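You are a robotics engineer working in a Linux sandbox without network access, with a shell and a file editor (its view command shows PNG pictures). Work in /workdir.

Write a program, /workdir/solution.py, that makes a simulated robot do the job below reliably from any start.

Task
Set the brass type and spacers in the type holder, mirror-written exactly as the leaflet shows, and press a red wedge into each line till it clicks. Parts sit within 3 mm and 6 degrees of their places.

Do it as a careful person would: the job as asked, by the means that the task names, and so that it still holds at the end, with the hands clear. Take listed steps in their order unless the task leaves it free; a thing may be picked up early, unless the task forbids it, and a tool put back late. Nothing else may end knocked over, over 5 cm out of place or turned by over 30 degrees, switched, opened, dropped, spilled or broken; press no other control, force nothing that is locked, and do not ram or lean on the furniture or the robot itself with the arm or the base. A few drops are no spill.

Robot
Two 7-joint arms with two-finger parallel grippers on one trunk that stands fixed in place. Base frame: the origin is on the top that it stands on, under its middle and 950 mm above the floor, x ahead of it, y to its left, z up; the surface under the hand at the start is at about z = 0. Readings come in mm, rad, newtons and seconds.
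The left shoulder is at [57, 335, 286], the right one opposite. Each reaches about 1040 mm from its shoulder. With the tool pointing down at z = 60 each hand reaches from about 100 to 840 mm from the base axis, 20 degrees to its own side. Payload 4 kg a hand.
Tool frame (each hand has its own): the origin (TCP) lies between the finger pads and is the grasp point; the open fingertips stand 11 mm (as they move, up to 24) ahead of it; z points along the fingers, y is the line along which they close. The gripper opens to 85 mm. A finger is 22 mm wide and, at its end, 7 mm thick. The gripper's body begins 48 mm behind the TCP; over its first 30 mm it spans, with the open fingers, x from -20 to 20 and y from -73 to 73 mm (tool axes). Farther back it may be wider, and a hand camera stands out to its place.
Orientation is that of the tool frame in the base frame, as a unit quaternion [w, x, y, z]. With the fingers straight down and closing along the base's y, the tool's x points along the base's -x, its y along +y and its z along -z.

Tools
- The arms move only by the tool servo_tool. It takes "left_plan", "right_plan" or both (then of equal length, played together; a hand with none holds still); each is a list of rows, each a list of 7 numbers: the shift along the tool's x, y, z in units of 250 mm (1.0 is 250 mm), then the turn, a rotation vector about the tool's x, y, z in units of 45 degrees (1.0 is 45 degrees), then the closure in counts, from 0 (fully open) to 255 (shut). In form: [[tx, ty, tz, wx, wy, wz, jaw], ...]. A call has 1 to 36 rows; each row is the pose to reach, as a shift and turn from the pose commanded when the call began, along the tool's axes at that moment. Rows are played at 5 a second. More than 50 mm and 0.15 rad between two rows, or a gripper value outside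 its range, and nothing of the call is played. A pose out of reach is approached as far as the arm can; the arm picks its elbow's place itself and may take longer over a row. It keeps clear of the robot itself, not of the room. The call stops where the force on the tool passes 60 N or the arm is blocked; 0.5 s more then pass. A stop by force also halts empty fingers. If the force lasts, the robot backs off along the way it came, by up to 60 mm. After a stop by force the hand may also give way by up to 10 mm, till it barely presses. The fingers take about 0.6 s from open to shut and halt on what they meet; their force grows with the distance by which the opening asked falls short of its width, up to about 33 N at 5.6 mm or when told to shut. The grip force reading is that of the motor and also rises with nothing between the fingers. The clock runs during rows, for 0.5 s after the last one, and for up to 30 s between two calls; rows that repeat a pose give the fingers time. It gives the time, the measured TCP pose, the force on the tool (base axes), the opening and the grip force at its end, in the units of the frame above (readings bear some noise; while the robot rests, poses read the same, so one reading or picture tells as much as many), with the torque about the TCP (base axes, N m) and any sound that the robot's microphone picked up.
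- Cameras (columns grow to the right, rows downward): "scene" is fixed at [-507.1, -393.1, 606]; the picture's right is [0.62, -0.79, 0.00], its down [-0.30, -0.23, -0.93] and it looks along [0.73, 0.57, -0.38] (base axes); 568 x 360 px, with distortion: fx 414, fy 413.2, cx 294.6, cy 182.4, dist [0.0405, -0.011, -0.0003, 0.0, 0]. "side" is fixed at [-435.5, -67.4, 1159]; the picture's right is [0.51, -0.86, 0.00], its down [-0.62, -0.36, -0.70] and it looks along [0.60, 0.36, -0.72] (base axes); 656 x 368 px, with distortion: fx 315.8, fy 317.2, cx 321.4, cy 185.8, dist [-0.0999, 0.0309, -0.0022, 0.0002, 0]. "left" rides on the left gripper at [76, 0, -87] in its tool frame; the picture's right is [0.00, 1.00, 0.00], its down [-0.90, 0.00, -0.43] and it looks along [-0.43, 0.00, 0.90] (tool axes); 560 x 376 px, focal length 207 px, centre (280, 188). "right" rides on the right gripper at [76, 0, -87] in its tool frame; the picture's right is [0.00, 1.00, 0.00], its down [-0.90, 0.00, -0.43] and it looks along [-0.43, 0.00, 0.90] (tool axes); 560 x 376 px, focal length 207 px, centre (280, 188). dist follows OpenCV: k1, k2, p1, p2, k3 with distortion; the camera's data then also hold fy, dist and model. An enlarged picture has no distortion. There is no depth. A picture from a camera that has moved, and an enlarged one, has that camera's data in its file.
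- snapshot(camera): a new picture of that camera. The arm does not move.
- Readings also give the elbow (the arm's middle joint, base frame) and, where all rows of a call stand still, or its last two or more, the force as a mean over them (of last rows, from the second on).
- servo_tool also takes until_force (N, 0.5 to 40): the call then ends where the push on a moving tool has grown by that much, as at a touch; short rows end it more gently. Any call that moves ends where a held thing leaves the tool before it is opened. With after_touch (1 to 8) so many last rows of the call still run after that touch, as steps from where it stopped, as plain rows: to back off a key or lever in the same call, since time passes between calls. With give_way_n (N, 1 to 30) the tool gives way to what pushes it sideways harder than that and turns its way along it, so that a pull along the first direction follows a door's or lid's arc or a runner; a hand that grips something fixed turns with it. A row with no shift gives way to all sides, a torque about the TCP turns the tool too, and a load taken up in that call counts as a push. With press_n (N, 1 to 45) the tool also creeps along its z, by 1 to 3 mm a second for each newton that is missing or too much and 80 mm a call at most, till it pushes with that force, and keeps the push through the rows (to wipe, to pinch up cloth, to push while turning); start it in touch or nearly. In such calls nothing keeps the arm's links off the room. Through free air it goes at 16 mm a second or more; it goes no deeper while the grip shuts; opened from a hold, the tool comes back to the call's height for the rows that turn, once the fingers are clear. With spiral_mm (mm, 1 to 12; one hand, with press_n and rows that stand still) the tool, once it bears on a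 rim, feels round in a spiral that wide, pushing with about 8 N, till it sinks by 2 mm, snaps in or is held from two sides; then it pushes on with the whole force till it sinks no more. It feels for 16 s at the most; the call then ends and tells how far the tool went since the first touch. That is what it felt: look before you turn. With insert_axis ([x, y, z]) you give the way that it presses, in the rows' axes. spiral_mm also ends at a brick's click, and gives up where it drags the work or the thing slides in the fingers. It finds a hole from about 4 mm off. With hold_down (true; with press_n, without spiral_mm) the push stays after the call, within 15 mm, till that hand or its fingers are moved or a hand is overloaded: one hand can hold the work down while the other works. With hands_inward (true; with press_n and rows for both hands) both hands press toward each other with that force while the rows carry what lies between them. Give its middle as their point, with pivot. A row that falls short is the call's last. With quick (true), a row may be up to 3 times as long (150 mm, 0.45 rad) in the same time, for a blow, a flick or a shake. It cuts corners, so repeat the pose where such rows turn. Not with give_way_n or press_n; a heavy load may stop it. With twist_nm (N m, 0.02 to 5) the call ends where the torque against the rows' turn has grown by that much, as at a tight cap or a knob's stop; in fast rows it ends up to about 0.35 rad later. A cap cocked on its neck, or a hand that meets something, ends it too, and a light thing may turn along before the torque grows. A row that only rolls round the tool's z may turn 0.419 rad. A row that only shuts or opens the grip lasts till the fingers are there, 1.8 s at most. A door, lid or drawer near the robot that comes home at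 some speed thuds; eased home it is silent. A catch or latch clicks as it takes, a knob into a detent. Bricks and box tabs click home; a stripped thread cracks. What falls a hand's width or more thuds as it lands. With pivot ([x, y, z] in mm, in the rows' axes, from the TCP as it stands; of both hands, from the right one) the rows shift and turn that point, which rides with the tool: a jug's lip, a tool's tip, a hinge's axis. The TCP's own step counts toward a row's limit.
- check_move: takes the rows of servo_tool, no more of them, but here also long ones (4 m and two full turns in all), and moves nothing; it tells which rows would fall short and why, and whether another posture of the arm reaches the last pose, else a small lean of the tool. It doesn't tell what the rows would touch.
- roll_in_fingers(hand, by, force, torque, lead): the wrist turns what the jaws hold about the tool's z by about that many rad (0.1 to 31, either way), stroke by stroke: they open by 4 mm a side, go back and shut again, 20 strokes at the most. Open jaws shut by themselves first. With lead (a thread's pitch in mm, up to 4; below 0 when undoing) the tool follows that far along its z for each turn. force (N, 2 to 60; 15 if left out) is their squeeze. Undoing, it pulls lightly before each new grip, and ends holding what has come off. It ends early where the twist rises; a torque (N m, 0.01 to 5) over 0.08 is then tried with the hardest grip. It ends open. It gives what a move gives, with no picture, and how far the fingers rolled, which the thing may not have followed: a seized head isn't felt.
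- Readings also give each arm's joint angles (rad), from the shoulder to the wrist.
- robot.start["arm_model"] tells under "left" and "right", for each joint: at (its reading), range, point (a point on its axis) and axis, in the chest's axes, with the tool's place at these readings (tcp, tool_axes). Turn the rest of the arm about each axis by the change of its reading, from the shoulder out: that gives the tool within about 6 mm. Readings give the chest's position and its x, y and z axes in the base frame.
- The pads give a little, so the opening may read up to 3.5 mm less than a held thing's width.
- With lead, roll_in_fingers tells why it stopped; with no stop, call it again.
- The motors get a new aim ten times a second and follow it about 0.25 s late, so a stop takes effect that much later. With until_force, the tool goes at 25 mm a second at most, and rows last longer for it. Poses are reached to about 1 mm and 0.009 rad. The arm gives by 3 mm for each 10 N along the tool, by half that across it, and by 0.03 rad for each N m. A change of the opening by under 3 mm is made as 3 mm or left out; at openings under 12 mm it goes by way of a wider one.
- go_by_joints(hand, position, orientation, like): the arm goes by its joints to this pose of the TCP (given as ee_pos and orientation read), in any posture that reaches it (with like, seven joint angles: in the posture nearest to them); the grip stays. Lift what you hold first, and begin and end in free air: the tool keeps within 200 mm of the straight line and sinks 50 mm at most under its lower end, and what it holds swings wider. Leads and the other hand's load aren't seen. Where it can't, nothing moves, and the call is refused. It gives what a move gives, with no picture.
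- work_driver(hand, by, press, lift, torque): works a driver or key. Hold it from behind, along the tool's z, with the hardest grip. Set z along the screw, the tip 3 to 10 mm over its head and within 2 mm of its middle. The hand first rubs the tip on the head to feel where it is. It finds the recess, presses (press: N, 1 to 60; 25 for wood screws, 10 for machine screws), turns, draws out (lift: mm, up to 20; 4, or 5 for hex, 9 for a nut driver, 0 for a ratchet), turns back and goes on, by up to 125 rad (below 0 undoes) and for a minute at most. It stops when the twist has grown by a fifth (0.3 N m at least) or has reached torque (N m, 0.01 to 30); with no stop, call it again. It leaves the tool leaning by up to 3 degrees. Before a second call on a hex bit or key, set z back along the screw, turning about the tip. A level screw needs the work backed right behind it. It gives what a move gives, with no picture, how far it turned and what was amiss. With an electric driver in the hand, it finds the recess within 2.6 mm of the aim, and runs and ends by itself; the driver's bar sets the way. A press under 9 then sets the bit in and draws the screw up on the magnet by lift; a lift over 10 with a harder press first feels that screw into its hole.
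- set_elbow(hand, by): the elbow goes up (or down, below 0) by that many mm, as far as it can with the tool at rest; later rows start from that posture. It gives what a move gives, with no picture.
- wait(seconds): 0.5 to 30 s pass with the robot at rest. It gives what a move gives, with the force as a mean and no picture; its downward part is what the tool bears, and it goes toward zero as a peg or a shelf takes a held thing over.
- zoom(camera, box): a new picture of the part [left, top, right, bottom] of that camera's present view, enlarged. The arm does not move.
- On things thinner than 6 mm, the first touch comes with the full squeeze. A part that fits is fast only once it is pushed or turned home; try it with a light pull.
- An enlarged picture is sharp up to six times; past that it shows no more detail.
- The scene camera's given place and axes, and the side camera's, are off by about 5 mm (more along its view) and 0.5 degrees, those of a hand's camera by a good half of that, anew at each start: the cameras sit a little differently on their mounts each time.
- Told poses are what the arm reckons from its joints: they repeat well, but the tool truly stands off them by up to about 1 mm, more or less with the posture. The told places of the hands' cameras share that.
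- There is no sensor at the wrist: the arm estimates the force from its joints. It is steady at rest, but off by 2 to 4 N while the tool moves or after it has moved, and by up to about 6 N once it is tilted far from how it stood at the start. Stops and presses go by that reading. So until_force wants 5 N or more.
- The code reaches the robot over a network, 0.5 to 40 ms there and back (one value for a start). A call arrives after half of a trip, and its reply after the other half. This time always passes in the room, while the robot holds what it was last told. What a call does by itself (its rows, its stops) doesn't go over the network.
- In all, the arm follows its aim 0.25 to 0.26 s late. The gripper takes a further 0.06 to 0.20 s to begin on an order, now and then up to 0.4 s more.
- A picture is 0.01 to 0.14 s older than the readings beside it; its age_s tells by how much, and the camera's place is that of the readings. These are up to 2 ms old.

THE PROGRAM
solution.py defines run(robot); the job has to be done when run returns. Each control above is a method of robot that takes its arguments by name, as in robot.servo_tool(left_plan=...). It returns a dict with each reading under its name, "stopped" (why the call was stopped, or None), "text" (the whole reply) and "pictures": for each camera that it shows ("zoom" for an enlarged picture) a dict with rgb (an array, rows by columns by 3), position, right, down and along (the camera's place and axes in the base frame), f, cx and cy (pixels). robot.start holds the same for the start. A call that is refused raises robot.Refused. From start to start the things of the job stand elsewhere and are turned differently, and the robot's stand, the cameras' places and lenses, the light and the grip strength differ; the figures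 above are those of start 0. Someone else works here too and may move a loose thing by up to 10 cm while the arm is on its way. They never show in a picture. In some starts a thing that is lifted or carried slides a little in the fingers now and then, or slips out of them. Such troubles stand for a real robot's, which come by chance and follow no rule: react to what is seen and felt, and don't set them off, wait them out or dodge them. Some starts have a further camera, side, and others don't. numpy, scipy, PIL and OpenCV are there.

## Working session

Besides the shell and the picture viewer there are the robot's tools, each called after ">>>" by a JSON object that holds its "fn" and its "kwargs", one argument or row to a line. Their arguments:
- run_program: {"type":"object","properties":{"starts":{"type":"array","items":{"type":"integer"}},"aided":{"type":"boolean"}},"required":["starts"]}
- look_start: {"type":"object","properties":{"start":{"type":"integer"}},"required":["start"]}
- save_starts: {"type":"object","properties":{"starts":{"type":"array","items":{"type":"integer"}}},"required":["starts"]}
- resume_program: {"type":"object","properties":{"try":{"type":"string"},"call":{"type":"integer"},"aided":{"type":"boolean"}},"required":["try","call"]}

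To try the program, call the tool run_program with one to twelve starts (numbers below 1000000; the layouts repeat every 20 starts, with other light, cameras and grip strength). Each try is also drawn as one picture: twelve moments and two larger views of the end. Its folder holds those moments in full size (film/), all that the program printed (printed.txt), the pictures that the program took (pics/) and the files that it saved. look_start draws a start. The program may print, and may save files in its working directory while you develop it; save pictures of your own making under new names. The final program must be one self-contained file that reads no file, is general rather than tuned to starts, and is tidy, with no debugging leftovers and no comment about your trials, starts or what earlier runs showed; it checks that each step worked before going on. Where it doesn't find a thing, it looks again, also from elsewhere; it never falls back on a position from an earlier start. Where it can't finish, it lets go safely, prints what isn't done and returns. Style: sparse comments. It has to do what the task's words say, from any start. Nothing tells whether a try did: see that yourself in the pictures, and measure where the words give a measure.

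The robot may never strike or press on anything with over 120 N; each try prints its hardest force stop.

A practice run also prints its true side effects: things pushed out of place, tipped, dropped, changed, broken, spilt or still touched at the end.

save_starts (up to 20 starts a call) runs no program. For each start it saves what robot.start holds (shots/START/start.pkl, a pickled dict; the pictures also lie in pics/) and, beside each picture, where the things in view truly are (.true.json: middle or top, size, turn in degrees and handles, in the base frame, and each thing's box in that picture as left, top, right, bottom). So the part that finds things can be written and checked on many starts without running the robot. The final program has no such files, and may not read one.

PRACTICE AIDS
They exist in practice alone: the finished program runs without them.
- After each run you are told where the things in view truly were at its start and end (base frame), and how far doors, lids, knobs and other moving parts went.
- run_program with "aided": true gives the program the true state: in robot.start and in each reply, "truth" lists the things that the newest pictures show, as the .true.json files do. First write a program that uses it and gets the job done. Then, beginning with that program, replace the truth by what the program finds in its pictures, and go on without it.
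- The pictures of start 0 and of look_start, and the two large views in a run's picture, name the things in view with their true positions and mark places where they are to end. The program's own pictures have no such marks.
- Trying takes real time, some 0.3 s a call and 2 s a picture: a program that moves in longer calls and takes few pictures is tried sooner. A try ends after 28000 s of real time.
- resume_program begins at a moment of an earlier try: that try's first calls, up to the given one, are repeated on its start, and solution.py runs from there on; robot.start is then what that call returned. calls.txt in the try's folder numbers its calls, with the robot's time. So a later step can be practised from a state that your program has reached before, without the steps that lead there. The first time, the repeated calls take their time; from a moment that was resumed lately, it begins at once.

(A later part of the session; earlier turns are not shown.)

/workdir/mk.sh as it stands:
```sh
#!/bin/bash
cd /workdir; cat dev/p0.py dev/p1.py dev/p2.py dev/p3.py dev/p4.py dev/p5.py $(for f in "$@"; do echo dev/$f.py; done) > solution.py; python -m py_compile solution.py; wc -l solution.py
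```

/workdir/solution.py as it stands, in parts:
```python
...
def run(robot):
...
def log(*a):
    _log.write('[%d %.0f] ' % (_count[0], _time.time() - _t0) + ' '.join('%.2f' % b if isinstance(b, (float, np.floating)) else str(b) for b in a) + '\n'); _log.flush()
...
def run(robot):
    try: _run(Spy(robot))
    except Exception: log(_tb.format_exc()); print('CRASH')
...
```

```bash
cd /workdir; cat dev/p4.py dev/dbg.py dev/e9.py
```

```text
# ---------------------------------------------------------------- planning

FLIP = np.diag([1.0, -1.0, -1.0])


class Grip:
    """A hand pose in a piece's frame; the fingers close along the y of the axes and come from their z."""

    def __init__(self, shape, axes, corner, depth, tilt, cost=0.0, spare=8.0):
        half, lean = np.abs(axes.T) @ shape.half, FLIP @ about(EY, tilt)
        lowest = [corner, 0, half[2] - depth]
        hand = Pose(lowest - 11 * lean[:, 0] * (1 if tilt <= 0 else -1), lean)
        face = hand.inv()(grid(*[np.linspace(-0.95, 0.95, 20)] * 2).reshape(-1, 3)[:, [0, 2, 1]] * half)
        pad = (np.abs(face[:, 0]) < 11) & (face[:, 2] < 0)
        self.area = 4 * half[0] * half[2] * pad.mean()
        off_middle = abs(hand(face[pad])[:, 0].mean()) if pad.any() else 0
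        self.hand, self.width = Pose(R=axes) * hand, np.ptp(shape.corners @ axes[:, 1])
        self.gap, self.tilt, self.on_faces = self.width + spare, tilt, np.abs(axes[:, 1]).max() > 0.99
        self.cost = cost + 400 / (min(self.area, 170) + 1) + 0.03 * depth + 0.3 * off_middle + 0.12 * abs(tilt) + 8 - spare


def setting_grips(shape):
    """Grips that leave the side toward the line's last piece free."""
    for tilt in (0, -8, -15, 10, -22, -29):
        for depth in (9.5, 8, 6.5):
            edge = min(11, shape.half[0] - 1.2 - (depth + 1) * np.tan(np.radians(max(0, -tilt))))
            for spare in (8, 5):
                yield Grip(shape, np.eye(3), edge - (tilt > 0) * 22 * np.cos(np.radians(tilt)), depth, tilt, spare=spare)


def free_grips(shape, axes, tilts):
    x, _, z = np.abs(axes.T) @ shape.half
    for tilt in tilts:
        if abs(tilt) < 25:
            corners = np.arange(x - 4, 24, 4)
        elif abs(tilt) < 30:
            corners = x - np.arange(0, 9, 2)
        else:
            # After a quarter turn the pad's other corner is the low one, and has to clear the table too.
            corners = 22 * np.cos(np.radians(tilt)) - x + np.array([1.6, 3, 5, 8])
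        for corner, depth, spare in product(corners, np.arange(2 * z - 1.6, 3, -2.4), (9, 5)):
            grip = Grip(shape, axes, corner if tilt <= 0 else -corner, depth, tilt, 6 * abs(axes[2, 1]), spare)
            if grip.area > 30:
                yield grip


def axes_for(up):
    return [Q for Q in QUARTER_TURNS if Q[:, 2] @ up > 0.9]


def turning_grips(shape, up):
    """Grips that can bring a lying piece a quarter turn nearer to standing, each with the new up."""
    for axes in axes_for(up):
        for side, tilts in ((1, (-35, -40)), (-1, (50, 55))):
            new_up = side * axes[:, 0]
            if new_up[2] > 0.9 or up[2] < -0.9 and abs(new_up[0]) > 0.9:
                yield from ((grip, new_up) for grip in free_grips(shape, axes, tilts))


def edge_grips(piece):
    """Level grips across a slanting piece, the deeper the better."""
    for edge in [*piece.pose.R.T, *-piece.pose.R.T]:
        if abs(edge[2]) < 0.9:
            for grip in free_grips(piece.shape, piece.pose.R.T @ about(EZ, bearing(edge)), (0,)):
                grip.cost += 3 * (piece.pose(grip.hand.p)[2] - piece.bottom)
                yield grip


def distances(hand, gap, points, load=()):
    boxes = [*hand_boxes(gap), *load]
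    centres, halves = np.array([pose.p for pose, _ in boxes]), np.array([half for _, half in boxes])
    margin = np.where(centres[:, 2] < -24, 3.0, 0.0)
    local = hand.inv()(points)
    local = local[(np.abs(local[:, :2]) < [125, 100]).all(1)]
    lowest = (hand(centres)[:, 2] - halves @ np.abs(hand.R[2]) - 2 * margin).min()
    return ((np.abs(local[:, None] - centres) - halves).max(2) - margin).min(1), lowest


def lowest_point(hand, gap):
    return distances(hand, gap, np.zeros((0, 3)))[1]


class Scene:
    """What is known to stand on the table, and the moves that it leaves room for."""

    STAGES = (125, 15), (125, -30), (125, 55), (95, -5), (150, -5), (95, 40), (150, 35), (160, -40), (90, -45)

    def __init__(self, arm):
        self.arm, self.holder, self.anchor, self.loose, self.failed = arm, None, None, [], []
        self.clutter, self.tall = np.zeros((2, 0, 3))

    def note_clutter(self, points, ways, covered):
        """Keeps the edge points of the tray, the stamps and whatever else is no known piece."""
        keep = outside(points, [p.box for p in self.loose if p.clear or p.sure], 2.5) & (points[:, 2] > 9)
        keep &= outside(points, [self.holder.box], [10, 5, 70]) & covered(points)
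        low, raised = points[keep & (points[:, 2] < 17)], keep & (points[:, 2] > 17)
        high = points[raised][corners_in(points[raised], ways[raised]) > 3]
        high = high[outside(high, [p.box for p in self.loose if p.clear or p.sure], 10)]
        high = high[cKDTree(high).query_ball_point(high, 16, return_length=True) > 25]
        tall, clutter = high[high[:, 2] > 42] + 12 * EZ, np.vstack([low * [1, 1, 0] + 12 * EZ, high])
        self.tall, self.clutter = (np.unique(np.round(np.vstack([old[~covered(old)], new]) / 2) * 2, axis=0)
                                   for old, new in ((self.tall, tall), (self.clutter, clutter)))

    def forget_clutter(self, piece):
        """Drops the points that turn out to be a piece's own."""
        self.clutter = self.clutter[outside(self.clutter, [piece.box], np.where(self.clutter[:, 2:] > 13, 8, 1.5))]
        self.tall = self.tall[outside(self.tall - 12 * EZ, [piece.box], 8)]

    def solids(self, without=None):
        things = [self.holder, *(p for p in self.loose if p is not without)]
        return np.vstack([self.tall] + [thing.pose(thing.shape.skin) for thing in things])

    def on_holder(self, piece):
        return piece.bottom > 12 and not outside(piece.pose.p[None], [self.holder.box], [3, 3, 50])[0]

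    def neighbours(self, piece):
        distance = {other: np.linalg.norm(other.pose.p - piece.pose.p) for other in self.loose if other is not piece}
        return sorted((other for other in distance if distance[other] < 50), key=distance.get)

    def among_tall_things(self, hand):
        """By how much the wrist or the camera leaves the open space over the holder and the tray."""
        x, y, z = (hand([[0, 0, -130], [0, 0, -380], [60, 0, -130]]) - [*self.anchor, 0]).T
        low = np.minimum(z, 300)
        beyond = np.max([np.abs(x) - 175 - 0.1 * low, y - 65 - 0.2 * low, -y - 400 - 0.3 * low], 0)
        return max(0.0, np.minimum(beyond, 330 - z).max())

    def risk(self, pose, grip, solids, floor=0.0):
        """The cost of having the open hand round a piece at this pose."""
        hand = pose * grip.hand
        strain = max(self.arm.strain(hand), self.arm.strain(hand.moved(45 * EZ)))
        if strain == np.inf:
            return np.inf
        gaps, lowest = distances(hand, grip.gap, solids)
        room = gaps.min(initial=9)
        if room < 0.3 or lowest < floor + 1.2:
            return np.inf
        repeats = sum(abs(hand.R[:, 1] @ other.R[:, 1]) > 0.9 and np.linalg.norm(hand.p - other.p) < 25
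                      and lowest < lowest_point(other, grip.gap) + 1 for other in self.failed)
        return (strain + 3 * max(0, 3 - room) + max(0, floor + 4 - lowest) + 12 * self.among_tall_things(hand) + 50 * repeats
                + 1.5 * (distances(hand, grip.gap, self.clutter)[0] < 1).sum())

    def slot(self, shape, line):
        return self.holder.pose * self.holder.shape.slot(shape, line)

    def seated(self, piece, line):
        """Whether the piece stands the right way round in the line's next place."""
        off = self.slot(piece.shape, line).inv() * piece.pose
        x, y, z = off.p
        return (min(angle_of(off.R @ twin) for twin in piece.shape.twins) < 6 and -5 < x < 3 and abs(y) < 1.5
                and -2 < z < (8.5 if piece.name == "wedge" else 1.8))

    def usable(self, shape, line):
        """The grips that the arm can take at the slot; if possible away from the tall things, and not steep."""
        slot = self.slot(shape, line)
        ranks = {grip: (self.among_tall_things(slot * grip.hand) > 0, max(15, abs(grip.tilt)))
                 for grip in setting_grips(shape) if self.arm.reaches(slot * grip.hand, 3)}
        return [grip for grip, rank in ranks.items() if rank == min(ranks.values())]

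    def free_spots(self, solids):
        things = np.vstack([solids, self.clutter])[:, :2]
        room = [np.linalg.norm(things - spot, axis=1).min() for spot in self.anchor + self.STAGES]
        return [self.anchor + self.STAGES[k] for k in sorted(range(len(room)), key=lambda k: -min(room[k], 30))]

    def stages(self, shape, up, usable, solids):
        """Free places on the table for a piece with this side up, each with the cost of going on from there."""
        axes = axes_for(up)[0]
        onward = usable if up[2] > 0.9 else [grip for grip, _ in turning_grips(shape, up)]
        nominal = Pose([0, 0, np.abs(up) @ shape.half + RELIEF * (up[2] < -0.9 and bool(shape.glyph))], axes.T)
        onward = sorted((g for g in onward if lowest_point(nominal * g.hand, g.gap) > 1.5), key=lambda g: g.cost)[:2]
        found = []
        for k, spot in enumerate(self.free_spots(solids)[:3]):
            for yaw in range(0, 360, 15):
                pose = Pose([*spot, 0], about(EZ, yaw)) * nominal
                found.append((k + min((self.risk(pose, grip, solids) for grip in onward), default=np.inf), pose))
        found.sort(key=lambda f: f[0])
        # A piece that is put down awkwardly can be turned to the best of these places by one more move.
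        return [(min(cost, found[0][0] + 40), pose) for cost, pose in found if found[0][0] < np.inf]

    def plan(self, piece, line, moves=0, aside=False):
        """The next move for a piece, after so many: its pose, a grip, and a place on the table or None for its slot."""
        shape, solids = piece.shape, self.solids(piece)
        usable = self.usable(shape, line)
        options = []
        for twin in shape.twins:
            pose = piece.pose * Pose(R=twin)
            up = np.round(pose.R.T @ squared(pose.R)[:, 2])
            if up[2] < 1:
                options += [(25 + grip.cost + 50 * (up[2] < 0), pose, grip, tuple(new_up)) for grip, new_up in turning_grips(shape, up)]
            elif not aside:
                options += [(grip.cost, pose, grip, "slot") for grip in usable]
            if twin is shape.twins[0]:
                detour = 45 + 15 * (up[2] < 1) + 50 * (up[2] < 0) + 15 * min(moves, 5)
                options += [(detour + grip.cost, pose, grip, tuple(up)) for axes in axes_for(up)
                            for grip in free_grips(shape, axes, (0, -15, 15, -28, 28))]
                options += [(detour + 60 + grip.cost, pose, grip, "as it is") for grip in edge_grips(piece) if piece.lean > 8]
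        as_it_is = [(0, Pose([*spot, piece.pose.p[2] - piece.bottom], piece.pose.R)) for spot in self.free_spots(solids)[:2]]
        goals, best = {"slot": [(0, None)], "as it is": as_it_is}, (np.inf, None, None, None)
        for cost, pose, grip, way in sorted(options, key=lambda option: option[0]):
            if cost >= best[0]:
                break
            cost += self.risk(pose, grip, solids, max(0.0, piece.bottom))
            if cost >= best[0]:
                continue
            if way not in goals:
                goals[way] = self.stages(shape, np.array(way), usable, solids)
            for onward, goal in goals[way]:
                if cost + onward >= best[0] or goal and lowest_point(goal * grip.hand, grip.gap) < 1.2:
                    break
                total = cost + onward + (self.risk(goal, grip, solids) if goal else 0)
                if total < best[0]:
                    best = total, pose, grip, goal
        log('plan', piece.name, best[0], best[2] and (sp(best[2].hand), round(best[2].area), float(best[2].gap), best[2].on_faces), best[3] and sp(best[3]))
        return best[1:] if best[2] else None


import pickle as _pickle, time as _time, traceback as _tb
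np.set_printoptions(precision=2, suppress=True, linewidth=250)
_log = open('log.txt', 'a'); _t0 = _time.time(); _count = [0]
def log(*a):
    _log.write('[%d %.0f] ' % (_count[0], _time.time() - _t0) + ' '.join('%.2f' % b if isinstance(b, (float, np.floating)) else str(b) for b in a) + '\n'); _log.flush()
def keep(name, thing):
    _pickle.dump(thing, open(name + '.pkl', 'wb'))
def pack(views):
    return [v.raw for v in views]
_view_init = View.__init__
def _init(self, picture, mount, balance=1.0):
    _view_init(self, picture, mount, balance); self.raw = dict(picture=picture, mount=(mount.p, mount.R), balance=balance, call=_count[0])
View.__init__ = _init
_picture = Arm.picture
def _pic(self, points):
    v = _picture(self, points); v.raw.update(screens=[(p.p, p.R, h) for p, h in v.screens], hand=(self.pose.p, self.pose.R), gap=self.gap)
    keep('view%04d' % _count[0], v.raw); return v
Arm.picture = _pic
class Spy:
    def __init__(self, robot):
        self._r = robot; self.start = dict(robot.start); self.Refused = robot.Refused
        if 'left' not in self.start.get('pictures', {}):
            r = robot.snapshot(camera='left'); _count[0] += 1
            self.start['pictures'] = dict(left=r['pictures']['left'], right=r['pictures']['left'])
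            if 'left_ee_pos' not in self.start: self.start.update({k: v for k, v in robot.wait(seconds=0.5).items() if k != 'pictures'}); _count[0] += 1
    def __getattr__(self, name):
        def call(**kw):
            _count[0] += 1; r = getattr(self._r, name)(**kw)
            if 'left_ee_pos' in r:
                odd = [l for l in r['text'].split('\n') if not l.startswith(('left_', 'right_', 'chest', 'head pan', 'clock', 'truth', 'left joints', 'right joints')) and 'joints allow' not in l]
                with open('moves.txt', 'a') as f: f.write(f"{_count[0]} {name} {len(kw.get('left_plan', []))} t {r['clock']} p {r['left_ee_pos']} F {r['left_ft_force']} w {r['left_grip_width']} j {r['left_joint angles']} el {r['left_elbow']} {odd or ''}\n")
                if odd and name == 'servo_tool' and not any('as much as was asked' in l for l in odd): log('TEXT', odd)
            return r
        return call

def show(p): return f'{p.name} sc {p.score:.0f} m {p.match:.2f} at {np.round(p.pose.p,1)} up {np.round(p.pose.R[2],1)} lean {p.lean:.0f} low {p.corners[:,2].min():.1f} yaw {wrap(p.pose.yaw):.0f}'
def sp(P): return f'{np.round(P.p,2)} {np.round(np.degrees(turn_of(P.R)),1)}'
def snapshot(job):
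    S = job.scene; f = lambda p: (p.name, p.pose.p.copy(), p.pose.R.copy(), p.score, p.match, p.sure)
    return dict(call=_count[0], mount=(job.arm.mount.p, job.arm.mount.R), balance=job.arm.balance, jaw=job.arm.jaw, anchor=S.anchor,
         holder=(S.holder.pose.p, S.holder.pose.R), loose=[f(p) for p in S.loose], lines=[[f(p) for p in l] for l in job.forme.lines], clutter=S.clutter, tall=S.tall, give=job.pad_give)
def save_state(job, tag):
    keep('state_%s_%04d' % (tag, _count[0]), snapshot(job))
def load_state(job, d):
    def g(t):
        p = Piece(SHAPES[t[0]], Pose(t[1], t[2])); p.score, p.match, p.sure = t[3:]; return p
    S = job.scene; _count[0] += d['call']; job.arm.mount = Pose(*d['mount']); job.arm.balance = d['balance']; job.arm.jaw = d['jaw']; S.anchor = d['anchor']
    S.holder = Piece(job.forme, Pose(*d['holder'])); S.loose = [g(t) for t in d['loose']]; job.forme.lines = tuple([g(t) for t in l] for l in d['lines']); S.clutter, S.tall = d['clutter'], d['tall']; job.pad_give = d.get('give', [])
_run = run
def run(robot):
    try: _run(Spy(robot))
    except Exception: log(_tb.format_exc()); print('CRASH')
import random as _random
_insert = Job.insert
_dropped = Counter()
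def _ins(self, line):
    key = line, len(self.forme.lines[line])
    rng = _random.Random(hash((key, round(self.scene.anchor[0], 2))))
    if not _dropped[key] and rng.random() < 0.3:
        _dropped[key] += 1
        slot = self.forme.slot(self.held.shape, line); arm = self.arm
        off = np.array([rng.uniform(-15, 25), rng.gauss(0, 9), 28 + rng.uniform(0, 8)])
        goal = self.scene.holder.pose * slot.moved(off) * self.held.pose.inv()
        goal = goal.moved(0, np.radians([rng.gauss(0, 3), rng.gauss(0, 6), rng.gauss(0, 15)]))
        if arm.reaches(goal, 3):
            self.travel(goal)
            log('DROP', self.held.name, off)
            way = self.scene.holder.pose.R @ [-rng.uniform(0, 12), rng.gauss(0, 4), 0]
            arm.move(goal.moved(way), gap=arm.gap + 6, step=4)
            arm.move(arm.aim.moved(25 * EZ))
            self.go(gap=0)
    return _insert(self, line)
Job.insert = _ins
```

```bash
cd /workdir; sed -n 1,300p dev/p5.py
```

```text
# ---------------------------------------------------------------- the job

class GiveUp(Exception):
    pass


class Mishap(Exception):
    """A step went wrong in a way that can be put right."""


def around(centre, x, y, heights=(0, 30)):
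    return np.vstack([rectangle(-x, x, -y, y, z) for z in heights]) + [centre[0], centre[1], 0]


def cube(centre, half):
    return around(centre, half, half, (centre[2] - half / 2, centre[2] + half / 2))


def plausible(piece):
    return piece.match > (0.5 if piece.shape.glyph and piece.standing else 0.38)


class Job:
    HOME_YAW, LOOK_HEIGHT, SURVEY_HEIGHT = 90.0, 105.0, 165.0
    TILES = (-70, -165), (-70, -325), (115, -325), (115, -165), (115, -5)
    OUTER_TILES = (-70, -5), (-70, 100), (115, 100), (115, -440), (-70, -440)

    def __init__(self, robot):
        self.robot, self.arm, self.forme = robot, Arm(robot, "left"), Holder()
        self.scene, self.held = Scene(self.arm), None
        self.last_seen, self.to_search, self.pad_give = None, None, []

    # Getting about

    def clear_the_way(self):
        other = Arm(self.robot, "right")
        for arm in (other, self.arm):
            arm.move(Pose([*arm.pose.p[:2], max(arm.pose.p[2], 340)], arm.pose.R))
        other.move(hand_at([250, -470, 400], -130))

    def rise(self, height):
        self.go(Pose([*self.arm.pose.p[:2], max(height, self.arm.pose.p[2])], self.arm.pose.R))

    def go(self, *goals, step=None, **options):
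        """Moves the hand, and notices if it loses what it holds."""
        arm, start = self.arm, self.arm.pose.p
        done = arm.move(*goals, step=step or (25 if self.held else 40), **options)
        if self.held and arm.stopped:
            arm.move(rest=2)
        if self.held and arm.gap < 4:
            log('LOST', self.held.name, arm.gap, arm.pose.p)
            back = (start - arm.pose.p) * [1, 1, 0]
            self.held = None
            self.last_seen = self.to_search = arm.pose.p + unit(back) * min(60, np.linalg.norm(back))
            self.rise(75)
            raise Mishap
        return done

    def safe_height(self, goal, gap):
        """The lowest height at which the hand and its load clear everything on the way to the goal."""
        arm, scene = self.arm, self.scene
        load = [(Pose(self.held.pose.p), np.abs(self.held.pose.R) @ self.held.shape.half)] if self.held else []
        things = np.vstack([scene.solids(), scene.clutter]) if scene.holder else np.zeros((0, 3))
        height = max(arm.pose.p[2], goal.p[2], 45)
        while True:
            ways = arm.route(goal, height)
            checks = (distances(pose, gap, things, load) for pose in arm.path(ways, 15, ways[0]))
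            if all(min(gaps.min(initial=99), lowest - 20) > 8 for gaps, lowest in checks):
                return height
            height += 10

    def travel(self, goal, gap=None):
        arm = self.arm
        for attempt in range(3):
            if self.scene.holder and (attempt == 2 or arm.wrist_flipped):
                self.rise(150)
                middle = np.r_[self.scene.anchor + [40, -150], 330]
                self.go(arm.pointing_down(arm.pose, middle))
                arm.unwind(hand_at(middle, self.HOME_YAW))
                log('UNWIND', arm.joints)
            arm.raise_elbow()
            height = self.safe_height(goal, max(arm.gap, gap or 0)) + 60 * attempt
            if height > arm.pose.p[2] + 3 and gap is not None:
                self.rise(height)
            first, *between, last = arm.route(goal, height)
            rising, sinking = (2 * (height > end.p[2] + 3) for end in (arm.pose, goal))
            if self.go(*[first] * rising, *between, *[last] * sinking, goal, gap=gap, rest=2):
                return
            log('TRAVEL failed', attempt, arm.stopped, arm.miss(goal), arm.joints)
            self.go(*arm.way_back())
        raise Mishap

    def lookout(self, p, yaw):
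        """A pose near p, at its height, that the arm can take and that keeps off the tall things."""
        p, anchor = np.array(p, float), self.scene.anchor
        if p[2] < 320:
            p[:2] = np.clip(p[:2], anchor + [-170, -400], anchor + [140, 20])
        for _ in range(100):
            way = (p - self.arm.shoulder) * [1, 1, 0]
            twist = (yaw - bearing(way)) % 360
            pose = hand_at(p, yaw + np.clip(twist, 30, 330) - twist)
            if self.arm.reaches(pose, 8):
                break
            p += 5 * (unit(unit(way) - EY) if np.linalg.norm(way) < 400 else -unit(way))
        return pose

    def look(self, points, eye, height, yaw=HOME_YAW):
        """A view of the points with the camera above eye and the fingertips at this height."""
        goal = self.lookout([*(eye[:2] + 76 * about(EZ, yaw)[:2, 0]), height], yaw)
        self.travel(goal, gap=None if self.held else 85)
        view = self.arm.picture(points)
        if self.held:
            view.screens.append((self.arm.pose * self.held.pose, self.held.shape.half + 3))
        return view

    # Finding things

    def find_holder(self):
        scene = self.scene
        looks = [(eye, 330) for eye in ([330, 110], [330, -60], [430, 250], [250, 280], [480, 0])]
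        if scene.holder:
            looks.insert(0, (scene.holder.pose.p[:2] - [0, 90], 130))
        for eye, height in looks:
            middle = np.add(eye, [0, 90])
            view = self.look(around(middle, 220, 220), np.array(eye), height)
            likeness, pose = spot_holder(self.forme, view, middle, (150, 170))
            log('holder', likeness, pose.p, pose.yaw)
            if likeness > 0.6:
                scene.holder = Piece(self.forme, pose).fit([view], (4, 3, 2), play=RESTING)
                scene.anchor = pose.p[:2] if scene.anchor is None else scene.anchor
                return
        raise GiveUp("the type holder was not found")

    def track_holder(self, views):
        """Refits the holder; tells whether it was still about where it had been."""
        holder = self.scene.holder
        screens = [(holder.pose * piece.pose, piece.shape.half) for piece in self.forme.pieces]
        seen = Piece(self.forme, holder.pose).fit(views, screens=screens, play=RESTING)
        log('channel', seen.match, Piece(self.forme, seen.pose).judge(views, screens, seen.pose.R[:, 0]).match, sp(holder.pose.inv() * seen.pose))
        found = seen.match > 0.45 and seen.judge(views, screens, across=seen.pose.R[:, 0]).match > 0.35
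        if found:
            holder.pose = seen.pose
        return found

    def calibrate_camera(self):
        holder, views = self.scene.holder, []
        for yaw, height, side in ((30, 200, 50), (120, 200, -50), (210, 200, 50), (290, 200, -40),
                                  (270, 90, 0), (180, 90, 0), (90, 90, 0), (20, 90, 0)):
            eye = holder.pose.p - 25 * EY + about(EZ, yaw) @ [-55, side, 0]
            views.append(self.look(holder.pose(rectangle(-100, 100, -48, 48, Holder.TOP)), eye, height, yaw))
        mount = calibrate(views, holder)
        log('mount', sp(mount), 'holder', sp(holder.pose), 'match', holder.match, [round(Piece(self.forme, holder.pose).judge([v]).match, 2) for v in views])
        if min(holder.judge([view]).match for view in views) < 0.35:
            return False
        rib = holder.pose(grid(np.arange(-70, 70, 2), np.arange(-8, 9), Holder.TOP))
        self.arm.mount, self.arm.balance = mount, 125 / np.mean([view.sample(view.rgb, rib) for view in views[:4]], (0, 1, 2))
        return True

    def scan(self, centre, half, height, spread, top):
        """Four views of a patch from its own corners."""
        R, x = about(EZ, self.HOME_YAW), self.scene.anchor[0]
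        middle = np.array([np.clip(centre[0], x - 170 + spread, x + 140 - spread), centre[1], 0])
        near = half[1] - 0.27 * (height + 85)
        return [self.look(around(centre, *half, (0, top - 7)), middle + R @ [-near - back * spread, side * spread, 0], height)
                for back, side in ((0, -0.8), (1.2, -1), (1.4, 0.8), (0.2, 1))]

    def top_near(self, spot, reach):
        """The greatest height at which a loose piece's top can be near the spot."""
        return 37 if outside(np.array([[*spot[:2], 0]]), [self.scene.holder.box], reach)[0] else 66

    def take_stock(self, views, centre, half, covered, hints, top):
        """Notes afresh the pieces on a patch of the table."""
        scene = self.scene
        beyond = [piece for piece in scene.loose if not covered(piece.pose.p)]
        fixed = [scene.holder] + [p for p in beyond if p.sure and (np.abs(p.pose.p[:2] - centre) < half + 40).all()]
        known = []
        for piece in scene.loose:
            seeing = [view for view in views if view.sees(piece.pose.p)]
            if piece.sure and piece not in beyond:
                again = Piece(piece.shape, piece.pose).fit(seeing, (1.8, 1.2, 0.8, 0.6), scene.holder.boxes)
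                if again.match > 0.38 and angle_of(again.pose.R @ piece.pose.R.T) < 8:
                    again.pose.R, again.sure = piece.pose.R, True
                    known.append(again)
        found, cloud = find_pieces(views, centre, half, fixed, known, hints, top)
        scene.loose = [piece for piece in found if covered(piece.pose.p)]
        scene.loose += [p for p in beyond if all(overlap(p.box, other.box) < 2 for other in scene.loose)]
        scene.loose += [p for p in found if not covered(p.pose.p) and all(overlap(p.box, other.box) < 2 for other in scene.loose)]
        return [piece for piece in found if piece in scene.loose and not piece.sure], cloud

    def survey(self, tiles, anywhere=False):
        """Looks over tiles of the table; anywhere takes in the top of the holder too."""
        scene, half = self.scene, np.array([112, 90])
        tiles = scene.anchor + tiles
        top = max(self.top_near(tile, 90) for tile in tiles) if anywhere else 37
        views = [view for tile in tiles for view in self.scan(tile, half, self.SURVEY_HEIGHT, 70, top)]
        keep('survey%04d' % _count[0], dict(views=pack(views), anchor=scene.anchor, holder=(scene.holder.pose.p, scene.holder.pose.R), tiles=tiles, top=top, state=snapshot(self)))
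        if top > 37:
            self.check_line_ends()

        def covered(points):
            return (np.abs(points[..., None, :2] - tiles) < half - 10).all(-1).any(-1)

        centre, reach = (tiles.max(0) + tiles.min(0)) / 2, np.ptp(tiles, axis=0) / 2 + half
        found, (points, ways) = self.take_stock(views, centre, reach, covered, (), top)
        for piece in found:
            piece.sure = piece.standing and piece.score > 70 and covered(piece.pose.p)
            log('  found', show(piece))
        scene.note_clutter(points, ways, covered)

    def read_from_the_side(self, piece):
        """Looks at a lying letter's face, and again if that turns out to be on another side."""
        screens = self.scene.holder.boxes + [other.box for other in self.scene.loose if other.sure]
        for _ in range(3):
            facing = unit(piece.pose.R[:, 2] * [1, 1, 0])
            views = [*piece.views, self.look(cube(piece.pose.p, 25), piece.pose.p + 160 * facing, 90, bearing(-facing))]
            piece = identify(piece.fit(views, (1.0, 0.6), screens), views, screens)
            if piece.pose.R[:, 2] @ facing > 0.5 or abs(piece.pose.R[2, 2]) > 0.72:
                break
        return piece

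    def examine(self, spot):
        """Looks closely at a spot and notes afresh what lies there."""
        scene, half, top = self.scene, np.array([30, 30]), self.top_near(spot, 15)
        views = self.scan(spot, (34, 28), self.LOOK_HEIGHT + top - 37, 65, top)
        keep('near%04d' % _count[0], dict(views=pack(views), spot=spot, top=top, state=snapshot(self)))

        def covered(point):
            return np.linalg.norm(point[:2] - spot[:2]) < 18

        scene.loose = [piece for piece in scene.loose if np.linalg.norm(piece.pose.p[:2] - spot[:2]) > 8]
        for piece in self.take_stock(views, spot[:2], half, covered, [spot], top)[0]:
            scene.loose.remove(piece)
            if covered(piece.pose.p) and piece.shape.glyph and abs(piece.pose.R[2, 2]) < 0.72 and piece.score > 22:
                log('  first', show(piece))
                piece = self.read_from_the_side(piece)
            piece.sure = covered(piece.pose.p) and piece.score > (14 if piece.shape.colour == "grey" else 22)
            log('  examined', show(piece), piece.sure)
            if piece.sure:
                scene.forget_clutter(piece)
                if piece.lean < 6 and abs(piece.bottom) < 1.5:
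                    piece.pose = piece.lying_at(piece.pose.p)
            if piece.sure or not covered(piece.pose.p) and piece.score > 22:
                scene.loose.append(piece)

    def stand_in_for(self, name):
        """A lying letter of about this width that was taken for one of which there are too many."""
        counts, shape = Counter(piece.name for piece in self.scene.loose + self.forme.pieces if piece.sure), SHAPES[name]
        for piece in sorted(self.scene.loose, key=lambda p: not self.just_handled(p)):
            if (piece.sure and shape.glyph and piece.shape.glyph and not piece.standing
                    and counts[piece.name] > STOCK[piece.name] and abs(piece.shape.half[0] - shape.half[0]) < 1.3):
                piece.shape = shape
                return piece

    def just_handled(self, piece):
        return self.last_seen is not None and np.linalg.norm(piece.pose.p[:2] - self.last_seen[:2]) < 28

    def find(self, name):
        """A piece of this name whose pose is known; looks ever farther afield for it."""
        scene, searches = self.scene, [self.TILES, self.OUTER_TILES, self.TILES]
        if self.to_search is not None:
            self.survey([self.to_search[:2] - scene.anchor], anywhere=True)
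            self.to_search = None
        elif self.last_seen is not None:
            searches.insert(0, [self.last_seen[:2] - scene.anchor])
        for _ in range(60):
            named = sorted((p for p in scene.loose if p.name == name),
                           key=lambda p: (not self.just_handled(p), not p.sure, not p.upright, -p.score))
            if named and named[0].sure:
                return named[0]
            if piece := self.stand_in_for(name):
                return piece
            unsure = sorted((p for p in scene.loose if not p.sure and (p.shape.colour == "red") == (name == "wedge")),
                            key=lambda p: (p.shape.colour != SHAPES[name].colour, -p.score))
            if named or unsure:
                self.examine((named + unsure)[0].pose.p)
            elif searches:
                self.survey(searches.pop(0), anywhere=True)
            else:
                break
        raise GiveUp(f"no {name} was found")

    def view_holder(self):
        """Two views of the whole holder, which is refitted to them."""
        for _ in range(2):
            holder = self.scene.holder
            points = holder.pose(around([0, 0], 95, 48, [30]))
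            views = [self.look(points, holder.pose.p + [side, -50, 0], 110) for side in (-35, 35)]
            if self.track_holder(views):
                break
            self.find_holder()
        return views

    def still_set(self, piece, views):
        holder = self.scene.holder
        screens = [(holder.pose * pose, half) for pose, half in self.forme.boxes if pose is not piece.pose]
        seen = Piece(piece.shape, holder.pose * piece.pose).fit(views, (2, 1.2, 0.8, 0.6), screens, RESTING)
        off = (holder.pose * piece.pose).inv() * seen.pose
        log('  still', piece.name, seen.match, sp(off))
```

```bash
cd /workdir; sed -n 301,600p dev/p5.py
```

```text
        return seen.match > (0.42 if piece.shape.glyph else 0.3) and np.linalg.norm(off.p) < 3 and angle_of(off.R) < 6

    def check_line_ends(self):
        """Takes pieces that were knocked out of an open line's end off the list of those set."""
        views = self.view_holder()
        for pieces in self.forme.lines:
            while pieces and pieces[-1].name != "wedge" and not self.still_set(pieces[-1], views):
                self.scene.loose.append(Piece(pieces[-1].shape, self.scene.holder.pose * pieces.pop().pose))

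    # Handling pieces

    def pick(self, piece, grip):
        arm, scene = self.arm, self.scene
        hand = piece.pose * grip.hand
        up = unit(EZ - hand.R[2, 1] * hand.R[:, 1])
        clear = (piece.corners @ up).max() - hand.p @ up + 11 * abs(hand.R[:, 0] @ up)
        self.travel(hand.moved((clear + 14) * up), gap=grip.gap)
        view = arm.picture(cube(piece.pose.p, 22))
        others = scene.holder.boxes + [other.box for other in scene.loose if other is not piece and other.sure]
        seen = Piece(piece.shape, piece.pose).fit([view], screens=others, play=RESTING)
        log('hover', show(seen), 'shift', seen.pose.p - piece.pose.p, wrap(seen.pose.yaw - piece.pose.yaw))
        piece.sure, self.last_seen = False, piece.pose.p
        if not plausible(seen):
            raise Mishap
        hand = seen.pose * grip.hand
        self.go(hand.moved((clear + 4) * up))
        self.go(hand, until_force=8)
        miss = hand.inv()(arm.pose.p)
        if np.linalg.norm(miss) < 3:
            self.go(gap=0)
        excess = arm.gap - grip.width - np.median(self.pad_give or [0])
        log('closed', arm.gap, grip.width, excess, miss, arm.force)
        gripped = excess < 1.5 and (excess > -3.5 if grip.on_faces else arm.gap > 6)
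        # A spacer's two long sides differ by a millimetre only, which the fingers tell better than the camera.
        rolled = (piece.shape.colour == "grey" and grip.on_faces and abs(grip.hand.R[0, 1]) < 0.5
                  and 0.6 < excess * np.sign(20.5 - grip.width) < 1.5)
        if rolled:
            piece.pose, piece.sure = seen.pose * Pose(R=about(EX, 90)), True
        elif not gripped:
            scene.failed.append(arm.pose)
        if rolled or not gripped:
            self.go(gap=grip.gap)
            self.go(arm.aim.moved((clear + 14) * up))
            raise Mishap
        scene.failed.clear()
        if piece.shape.glyph and piece.upright and grip.width == BODY:
            self.pad_give.append(arm.gap - BODY)
        self.held = Piece(piece.shape, (grip.hand * Pose(miss * [1, 0, 1])).inv())
        scene.loose.remove(piece)
        self.go(arm.aim.moved((clear + 14) * up))

    def check_hold(self, points=()):
        """A view of the held piece, which also tells where it sits in the fingers now."""
        arm = self.arm
        expected = arm.pose * self.held.pose
        view = arm.picture(np.vstack([cube(expected.p, 22), *points]))
        slides = [(x, z, turn) for x in (0, -4, 4) for z in (0, 4, 8) for turn in (0, -12, 12, -26, 26)]
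        fits = []
        for x, z, turn in slides:
            guess = expected.moved(arm.pose.R @ [x, 0, z], np.radians(turn) * arm.pose.R[:, 1])
            fits.append(Piece(self.held.shape, guess).fit([view], play=PINCHED, axes=arm.pose.R))
            if fits[0].match > 0.68:
                break
        seen = max((fit for fit in fits if fit.match > fits[0].match + 0.1), key=lambda fit: fit.score, default=fits[0])
        slide, ray = seen.pose.p - expected.p, unit(expected.p - view.pose.p)
        log('hold', seen.match, fits[0].match, sp(expected.inv() * seen.pose), 'across', np.linalg.norm(np.cross(slide, ray)), 'gap', arm.gap)
        if np.linalg.norm(np.cross(slide, ray)) < 1.2 and abs(slide @ ray) < 3:
            seen.pose = seen.pose.moved(-(slide @ ray) * ray)
        if seen.match > 0.4:
            self.held.pose = arm.pose.inv() * seen.pose
        view.screens.append(seen.box)
        return view

    def release(self):
        arm = self.arm
        piece, self.held = Piece(self.held.shape, arm.pose * self.held.pose), None
        self.go(gap=np.ptp(piece.corners @ arm.pose.R[:, 1]) + 7)
        self.go(arm.aim.moved(30 * EZ), rest=1)
        self.last_seen = piece.pose.p
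        return piece

    def put_down(self, goal):
        """Stands the held piece on the table; it has to be looked at again before it is trusted."""
        self.travel(goal.moved(14 * EZ) * self.held.pose.inv())
        self.check_hold()
        hand = goal * self.held.pose.inv()
        if not self.arm.reaches(hand):
            hand = Pose(goal.p, self.arm.pose.R) * Pose(-self.held.pose.p)
        lowest = min((hand * self.held.pose)(self.held.shape.corners)[:, 2].min(), lowest_point(hand, self.arm.gap))
        hand = hand.moved(-lowest * EZ)
        self.go(hand.moved(7 * EZ))
        self.go(hand.moved(-0.3 * EZ), until_force=6, step=2)
        log('put', self.arm.pose.p - hand.p, self.arm.force)
        self.scene.loose.append(self.release())

    def put_aside(self):
        spot = self.scene.free_spots(self.scene.solids())[0]
        self.put_down(Piece(self.held.shape, self.arm.pose * self.held.pose).lying_at(spot))

    def beside(self, slot):
        return self.scene.holder.pose(around([slot.p[0], slot.p[1] / 3], 45, 40, [Holder.TOP]))

    def fit_to_set(self):
        """Whether the held piece sits in the fingers so that they stay off the rim and the piece before."""
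        shape, hand = self.held.shape, self.held.pose.inv()
        tips = hand([[11, 0, 0], [-11, 0, 0]])
        return (tips[:, 2].min() + shape.half[2] > Holder.TOP - Holder.FLOOR - 0.5 and tips[:, 0].max() < shape.half[0] + 2
                and tips[:, 2].min() < shape.half[2] - 2 and -hand.R[2, 2] > 0.83)

    def line_up(self, slot, shift):
        """Brings the held piece to a place above its slot, by sight."""
        def goal():
            return self.scene.holder.pose * slot.moved(shift) * self.held.pose.inv()

        for _ in range(5):
            if not (self.fit_to_set() and self.arm.reaches(goal())):
                break
            self.travel(goal())
            if not self.track_holder([self.check_hold([self.beside(slot)])]):
                self.find_holder()
            elif self.arm.miss(goal()) < 4 and self.fit_to_set():
                return
        raise Mishap

    def insert(self, line):
        arm, scene, shape = self.arm, self.scene, self.held.shape
        slot, wedge = self.forme.slot(shape, line), shape.name == "wedge"
        back, above = (0, 1.7) if wedge else (4, 1.2)

        def hand(x, y, z):
            return scene.holder.pose * slot.moved([x, y, z]) * self.held.pose.inv()

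        for side in (0, 0.7, -0.7, 1.4, -1.4):
            self.line_up(slot, [-back, 0, 28])
            self.go(hand(-back, side, 25))
            self.go(hand(-back, side, above), until_force=7, step=5)
            height = (arm.pose.p - hand(0, 0, 0).p)[2]
            log('lowered', hand(-back, 0, 0).inv()(arm.pose.p), arm.force)
            if height < (7.5 if wedge else 4.5):
                break
            self.go(arm.aim.moved(12 * EZ))
        else:
            self.to_search = arm.pose.p
            raise Mishap
        if not wedge:
            self.go(hand(self.forme.slack(line) + 0.5, side / 2, height + 0.2), step=2.5)
            log('slid', self.forme.slack(line), hand(0, 0, 0).inv()(arm.pose.p), arm.force)
        piece = self.release()
        view = arm.picture(self.beside(slot))
        view.screens.append(piece.box)
        tracked = self.track_holder([view])
        view.screens.pop()
        piece.pose = scene.holder.pose * slot.moved(max(0, height) * wedge * EZ)
        piece.fit([view], screens=scene.holder.boxes, play=RESTING)
        log('SET', shape.name, piece.match, sp((scene.holder.pose * slot).inv() * piece.pose))
        piece.sure = tracked and plausible(piece) and scene.seated(piece, line)
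        scene.loose.append(piece)
        if not tracked:
            self.view_holder()
        return piece

    def press_wedge(self, wedge):
        """Presses on the wedge with the shut fingers; tells whether it clicked."""
        arm = self.arm
        top = wedge.pose.p + wedge.shape.half[2] * EZ
        for lean in (0, 3, 6, 9, 12):
            away_from_shoulder = about(np.cross(EZ, top - arm.shoulder), lean)
            hand = Pose(top, away_from_shoulder @ self.scene.holder.pose.R) * Pose(-6 * EX, FLIP)
            if arm.reaches(hand, 3):
                break
        self.travel(hand.moved(14 * EZ), gap=0)
        self.go(hand.moved(-2.5 * EZ), until_force=6)
        log('touch', arm.pose.p - hand.p, arm.force)
        for force in (18, 32, 45):
            if not arm.clicked:
                self.go(press_n=force, rest=5)
                log('press', force, arm.pose.p - hand.p, arm.force, arm.clicked)
        self.go(hand.moved(22 * EZ), rest=1)
        return arm.clicked

    def clear_away(self, pieces, line):
        """Takes a step toward having the first of these pieces out of the way; tells whether there was one to take."""
        for piece in pieces:
            if not piece.sure:
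                self.examine(piece.pose.p)
                return True
            if piece.name not in SPARES and (plan := self.scene.plan(piece, line, aside=True)):
                piece.pose, grip, goal = plan
                self.pick(piece, grip)
                self.put_down(goal)
                return True
        return False

    def advance(self, name, line, moves):
        """Takes one more step toward having this piece in the line's next place."""
        scene = self.scene
        seated = [piece for piece in scene.loose if piece.name == name and piece.sure and scene.seated(piece, line)]
        piece = seated[0] if seated else self.find(name)
        if not scene.seated(piece, line):
            if not scene.on_holder(piece) and self.clear_away(filter(scene.on_holder, scene.loose), line):
                return
            if not (plan := scene.plan(piece, line, moves)):
                piece.sure = self.clear_away(scene.neighbours(piece), line)
                return
            piece.pose, grip, goal = plan
            self.arm.clicked = False
            self.pick(piece, grip)
            return self.put_down(goal) if goal else self.insert(line)
        if name == "wedge" and not self.press_wedge(piece):
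            piece.sure = False
            return self.view_holder()
        scene.loose.remove(piece)
        self.forme.add(piece.shape, line, scene.holder.pose.inv()(piece.pose.p)[0])
        self.last_seen = None
        save_state(self, name)

    def set_type(self):
        self.clear_the_way()
        for _ in range(3):
            self.find_holder()
            if self.calibrate_camera():
                break
        else:
            raise GiveUp("the hand's camera could not be matched to the holder")
        self.survey(self.TILES)
        save_state(self, 'start')
        self.set_lines()

    def set_lines(self):
        steps = Counter()
        for line, names in enumerate(LINES):
            while (count := len(self.forme.lines[line])) < len(names):
                steps[line, count] += 1
                if steps[line, count] > 20:
                    raise GiveUp(f"the {names[count]} could not be set in line {line + 1}")
                log('=====', names[count])
                try:
                    if self.held:
                        self.put_aside()
                    self.advance(names[count], line, steps[line, count] - 1)
                except Mishap:
                    log('MISHAP', _tb.format_exc().split('\n')[-4].strip()[:90])

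    def faults(self):
        views = self.view_holder()
        return [f"the {piece.name} in line {line + 1} is not seen in its place"
                for line, pieces in enumerate(self.forme.lines) for piece in pieces if not self.still_set(piece, views)]

    def withdraw(self):
        """Puts down what the hand still holds and takes the hand up, clear of everything."""
        with suppress(Mishap, self.robot.Refused):
            if self.held:
                self.put_aside()
        with suppress(Mishap, self.robot.Refused):
            self.rise(140)
            if self.scene.holder and not self.held:
                self.travel(self.lookout([*(self.scene.anchor + [40, -120]), 250], self.HOME_YAW), gap=85)


def run(robot):
    job = Job(robot)
    try:
        job.set_type()
        faults = job.faults()
    except (GiveUp, Mishap, robot.Refused) as trouble:
        faults = [str(trouble) or "the arm could not get where it had to"]
        faults += [f"line {line + 1} still lacks {' '.join(names[len(done):])}"
                   for line, (names, done) in enumerate(zip(LINES, job.forme.lines)) if len(done) < len(names)]
    job.withdraw()
    print("Not done: " + "; ".join(faults) if faults else "Both lines are set and their wedges have clicked.")
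```

```bash
cd /workdir; cat > fin.py <<'EOF'
import re, subprocess
src = ''.join(open(f'dev/p{i}.py').read() for i in range(6))
out = []
for line in src.split('\n'):
    s = line.strip()
    if re.match(r'(log|keep|save_state)\(', s):
        if "log('MISHAP'" in s:
            out.append(line[:len(line) - len(line.lstrip())] + 'continue')
        continue
    if s.startswith('self.force = '):
        continue
    out.append(line)
open('solution.py', 'w').write('\n'.join(out).rstrip('\n') + '\n')
subprocess.run('python -m py_compile solution.py; wc -l solution.py; grep -nE "log\\(|keep\\(|save_state|_count|_tb|\\.force" solution.py; python -m pyflakes solution.py 2>/dev/null', shell=True)
EOF
python fin.py; ./mk.sh dbg; cat holds.py; cat endv.py; cat sel.sh; cat flips.py
```

```text
1749 solution.py
1829 solution.py
import sys,re,numpy as np
for d in sys.argv[1:]:
    name='';print('##',d)
    for l in open(d+'/log.txt'):
        if ' plan ' in l: name=l.split()[3]
        m=re.search(r'hold (\S+) (\S+) \[(.*?)\] \[(.*?)\] across (\S+)',l)
        if m:
            p=np.array(m[3].split(),float); r=np.array(m[4].split(),float)
            if name!='wedge' and (np.linalg.norm(p)>2.5 or np.abs(r).max()>2.5 or float(m[1])<0.6 or float(m[5])>1.2): print(name,l.strip()[:110])
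        elif re.search('LOST|MISHAP|TRAVEL|TEXT|holder [0-9]|Error',l) and 'snap' not in l: print(l.strip()[:150])
from lib import *
ims=[]
for d in sys.argv[1:]:
    fs=sorted(glob.glob(d+'/view*.pkl')); S=state(sorted(glob.glob(d+'/state_*'),key=lambda f:f[-8:])[-1])
    v=unpack(L(fs[-1]))
    P=S.holder.pose(grid(np.arange(100,-100,-0.33),np.arange(-52,52,0.33),39))
    I=np.ascontiguousarray(np.clip(v.sample(v.rgb,P)*v.sees(P)[...,None],0,255).astype(np.uint8)[::-1,:,::-1])
    cv2.putText(I,d[-8:],(5,16),0,0.6,(255,255,0),1); ims.append(I)
if len(ims)%2: ims.append(ims[0]*0)
cv2.imwrite('o.png',np.vstack([np.hstack(ims[i:i+2]) for i in range(0,len(ims),2)]))
#!/bin/bash
awk -v a=$2 -v b=$3 '{n=substr($1,2)+0} n>=a&&n<=b' runs/$1/log.txt | grep -v -E "${4:-channel|still|found}" | sed -E "s/ +/ /g; s/File .solution.py., //" | cut -c1-150; echo
import sys,re,glob,numpy as np
for d in sys.argv[1:]:
    rows=[]
    for l in open(d+'/moves.txt'):
        m=re.match(r'(\d+) (\S+) (\d+) t (\S+) p (\[.*?\]) F (\[.*?\]) w (\S+) j (\[.*?\]) el (\[.*?\]) (.*)',l)
        rows.append([int(m[1]),*eval(m[5]),*np.degrees(eval(m[8])),*eval(m[9]),m[2]=='go_by_joints'])
    R=np.array(rows); fl=(R[:,9]<0)|(np.abs(R[:,8])>100); st=np.flatnonzero(fl[1:]&~fl[:-1])+1; k=R[:,13].argmin()
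    print(d[5:],'flips',[(int(R[i,0]),int(R[i,8]),int(R[i,9]),int((~fl[i:]).argmax())) for i in st],'joints moves',int(R[:,14].sum()),'low elbow',R[k,[0,11,12,13]].astype(int),'max j7',int(np.abs(R[:,10]).max()),'max j6',int(R[:,9].max()))
```

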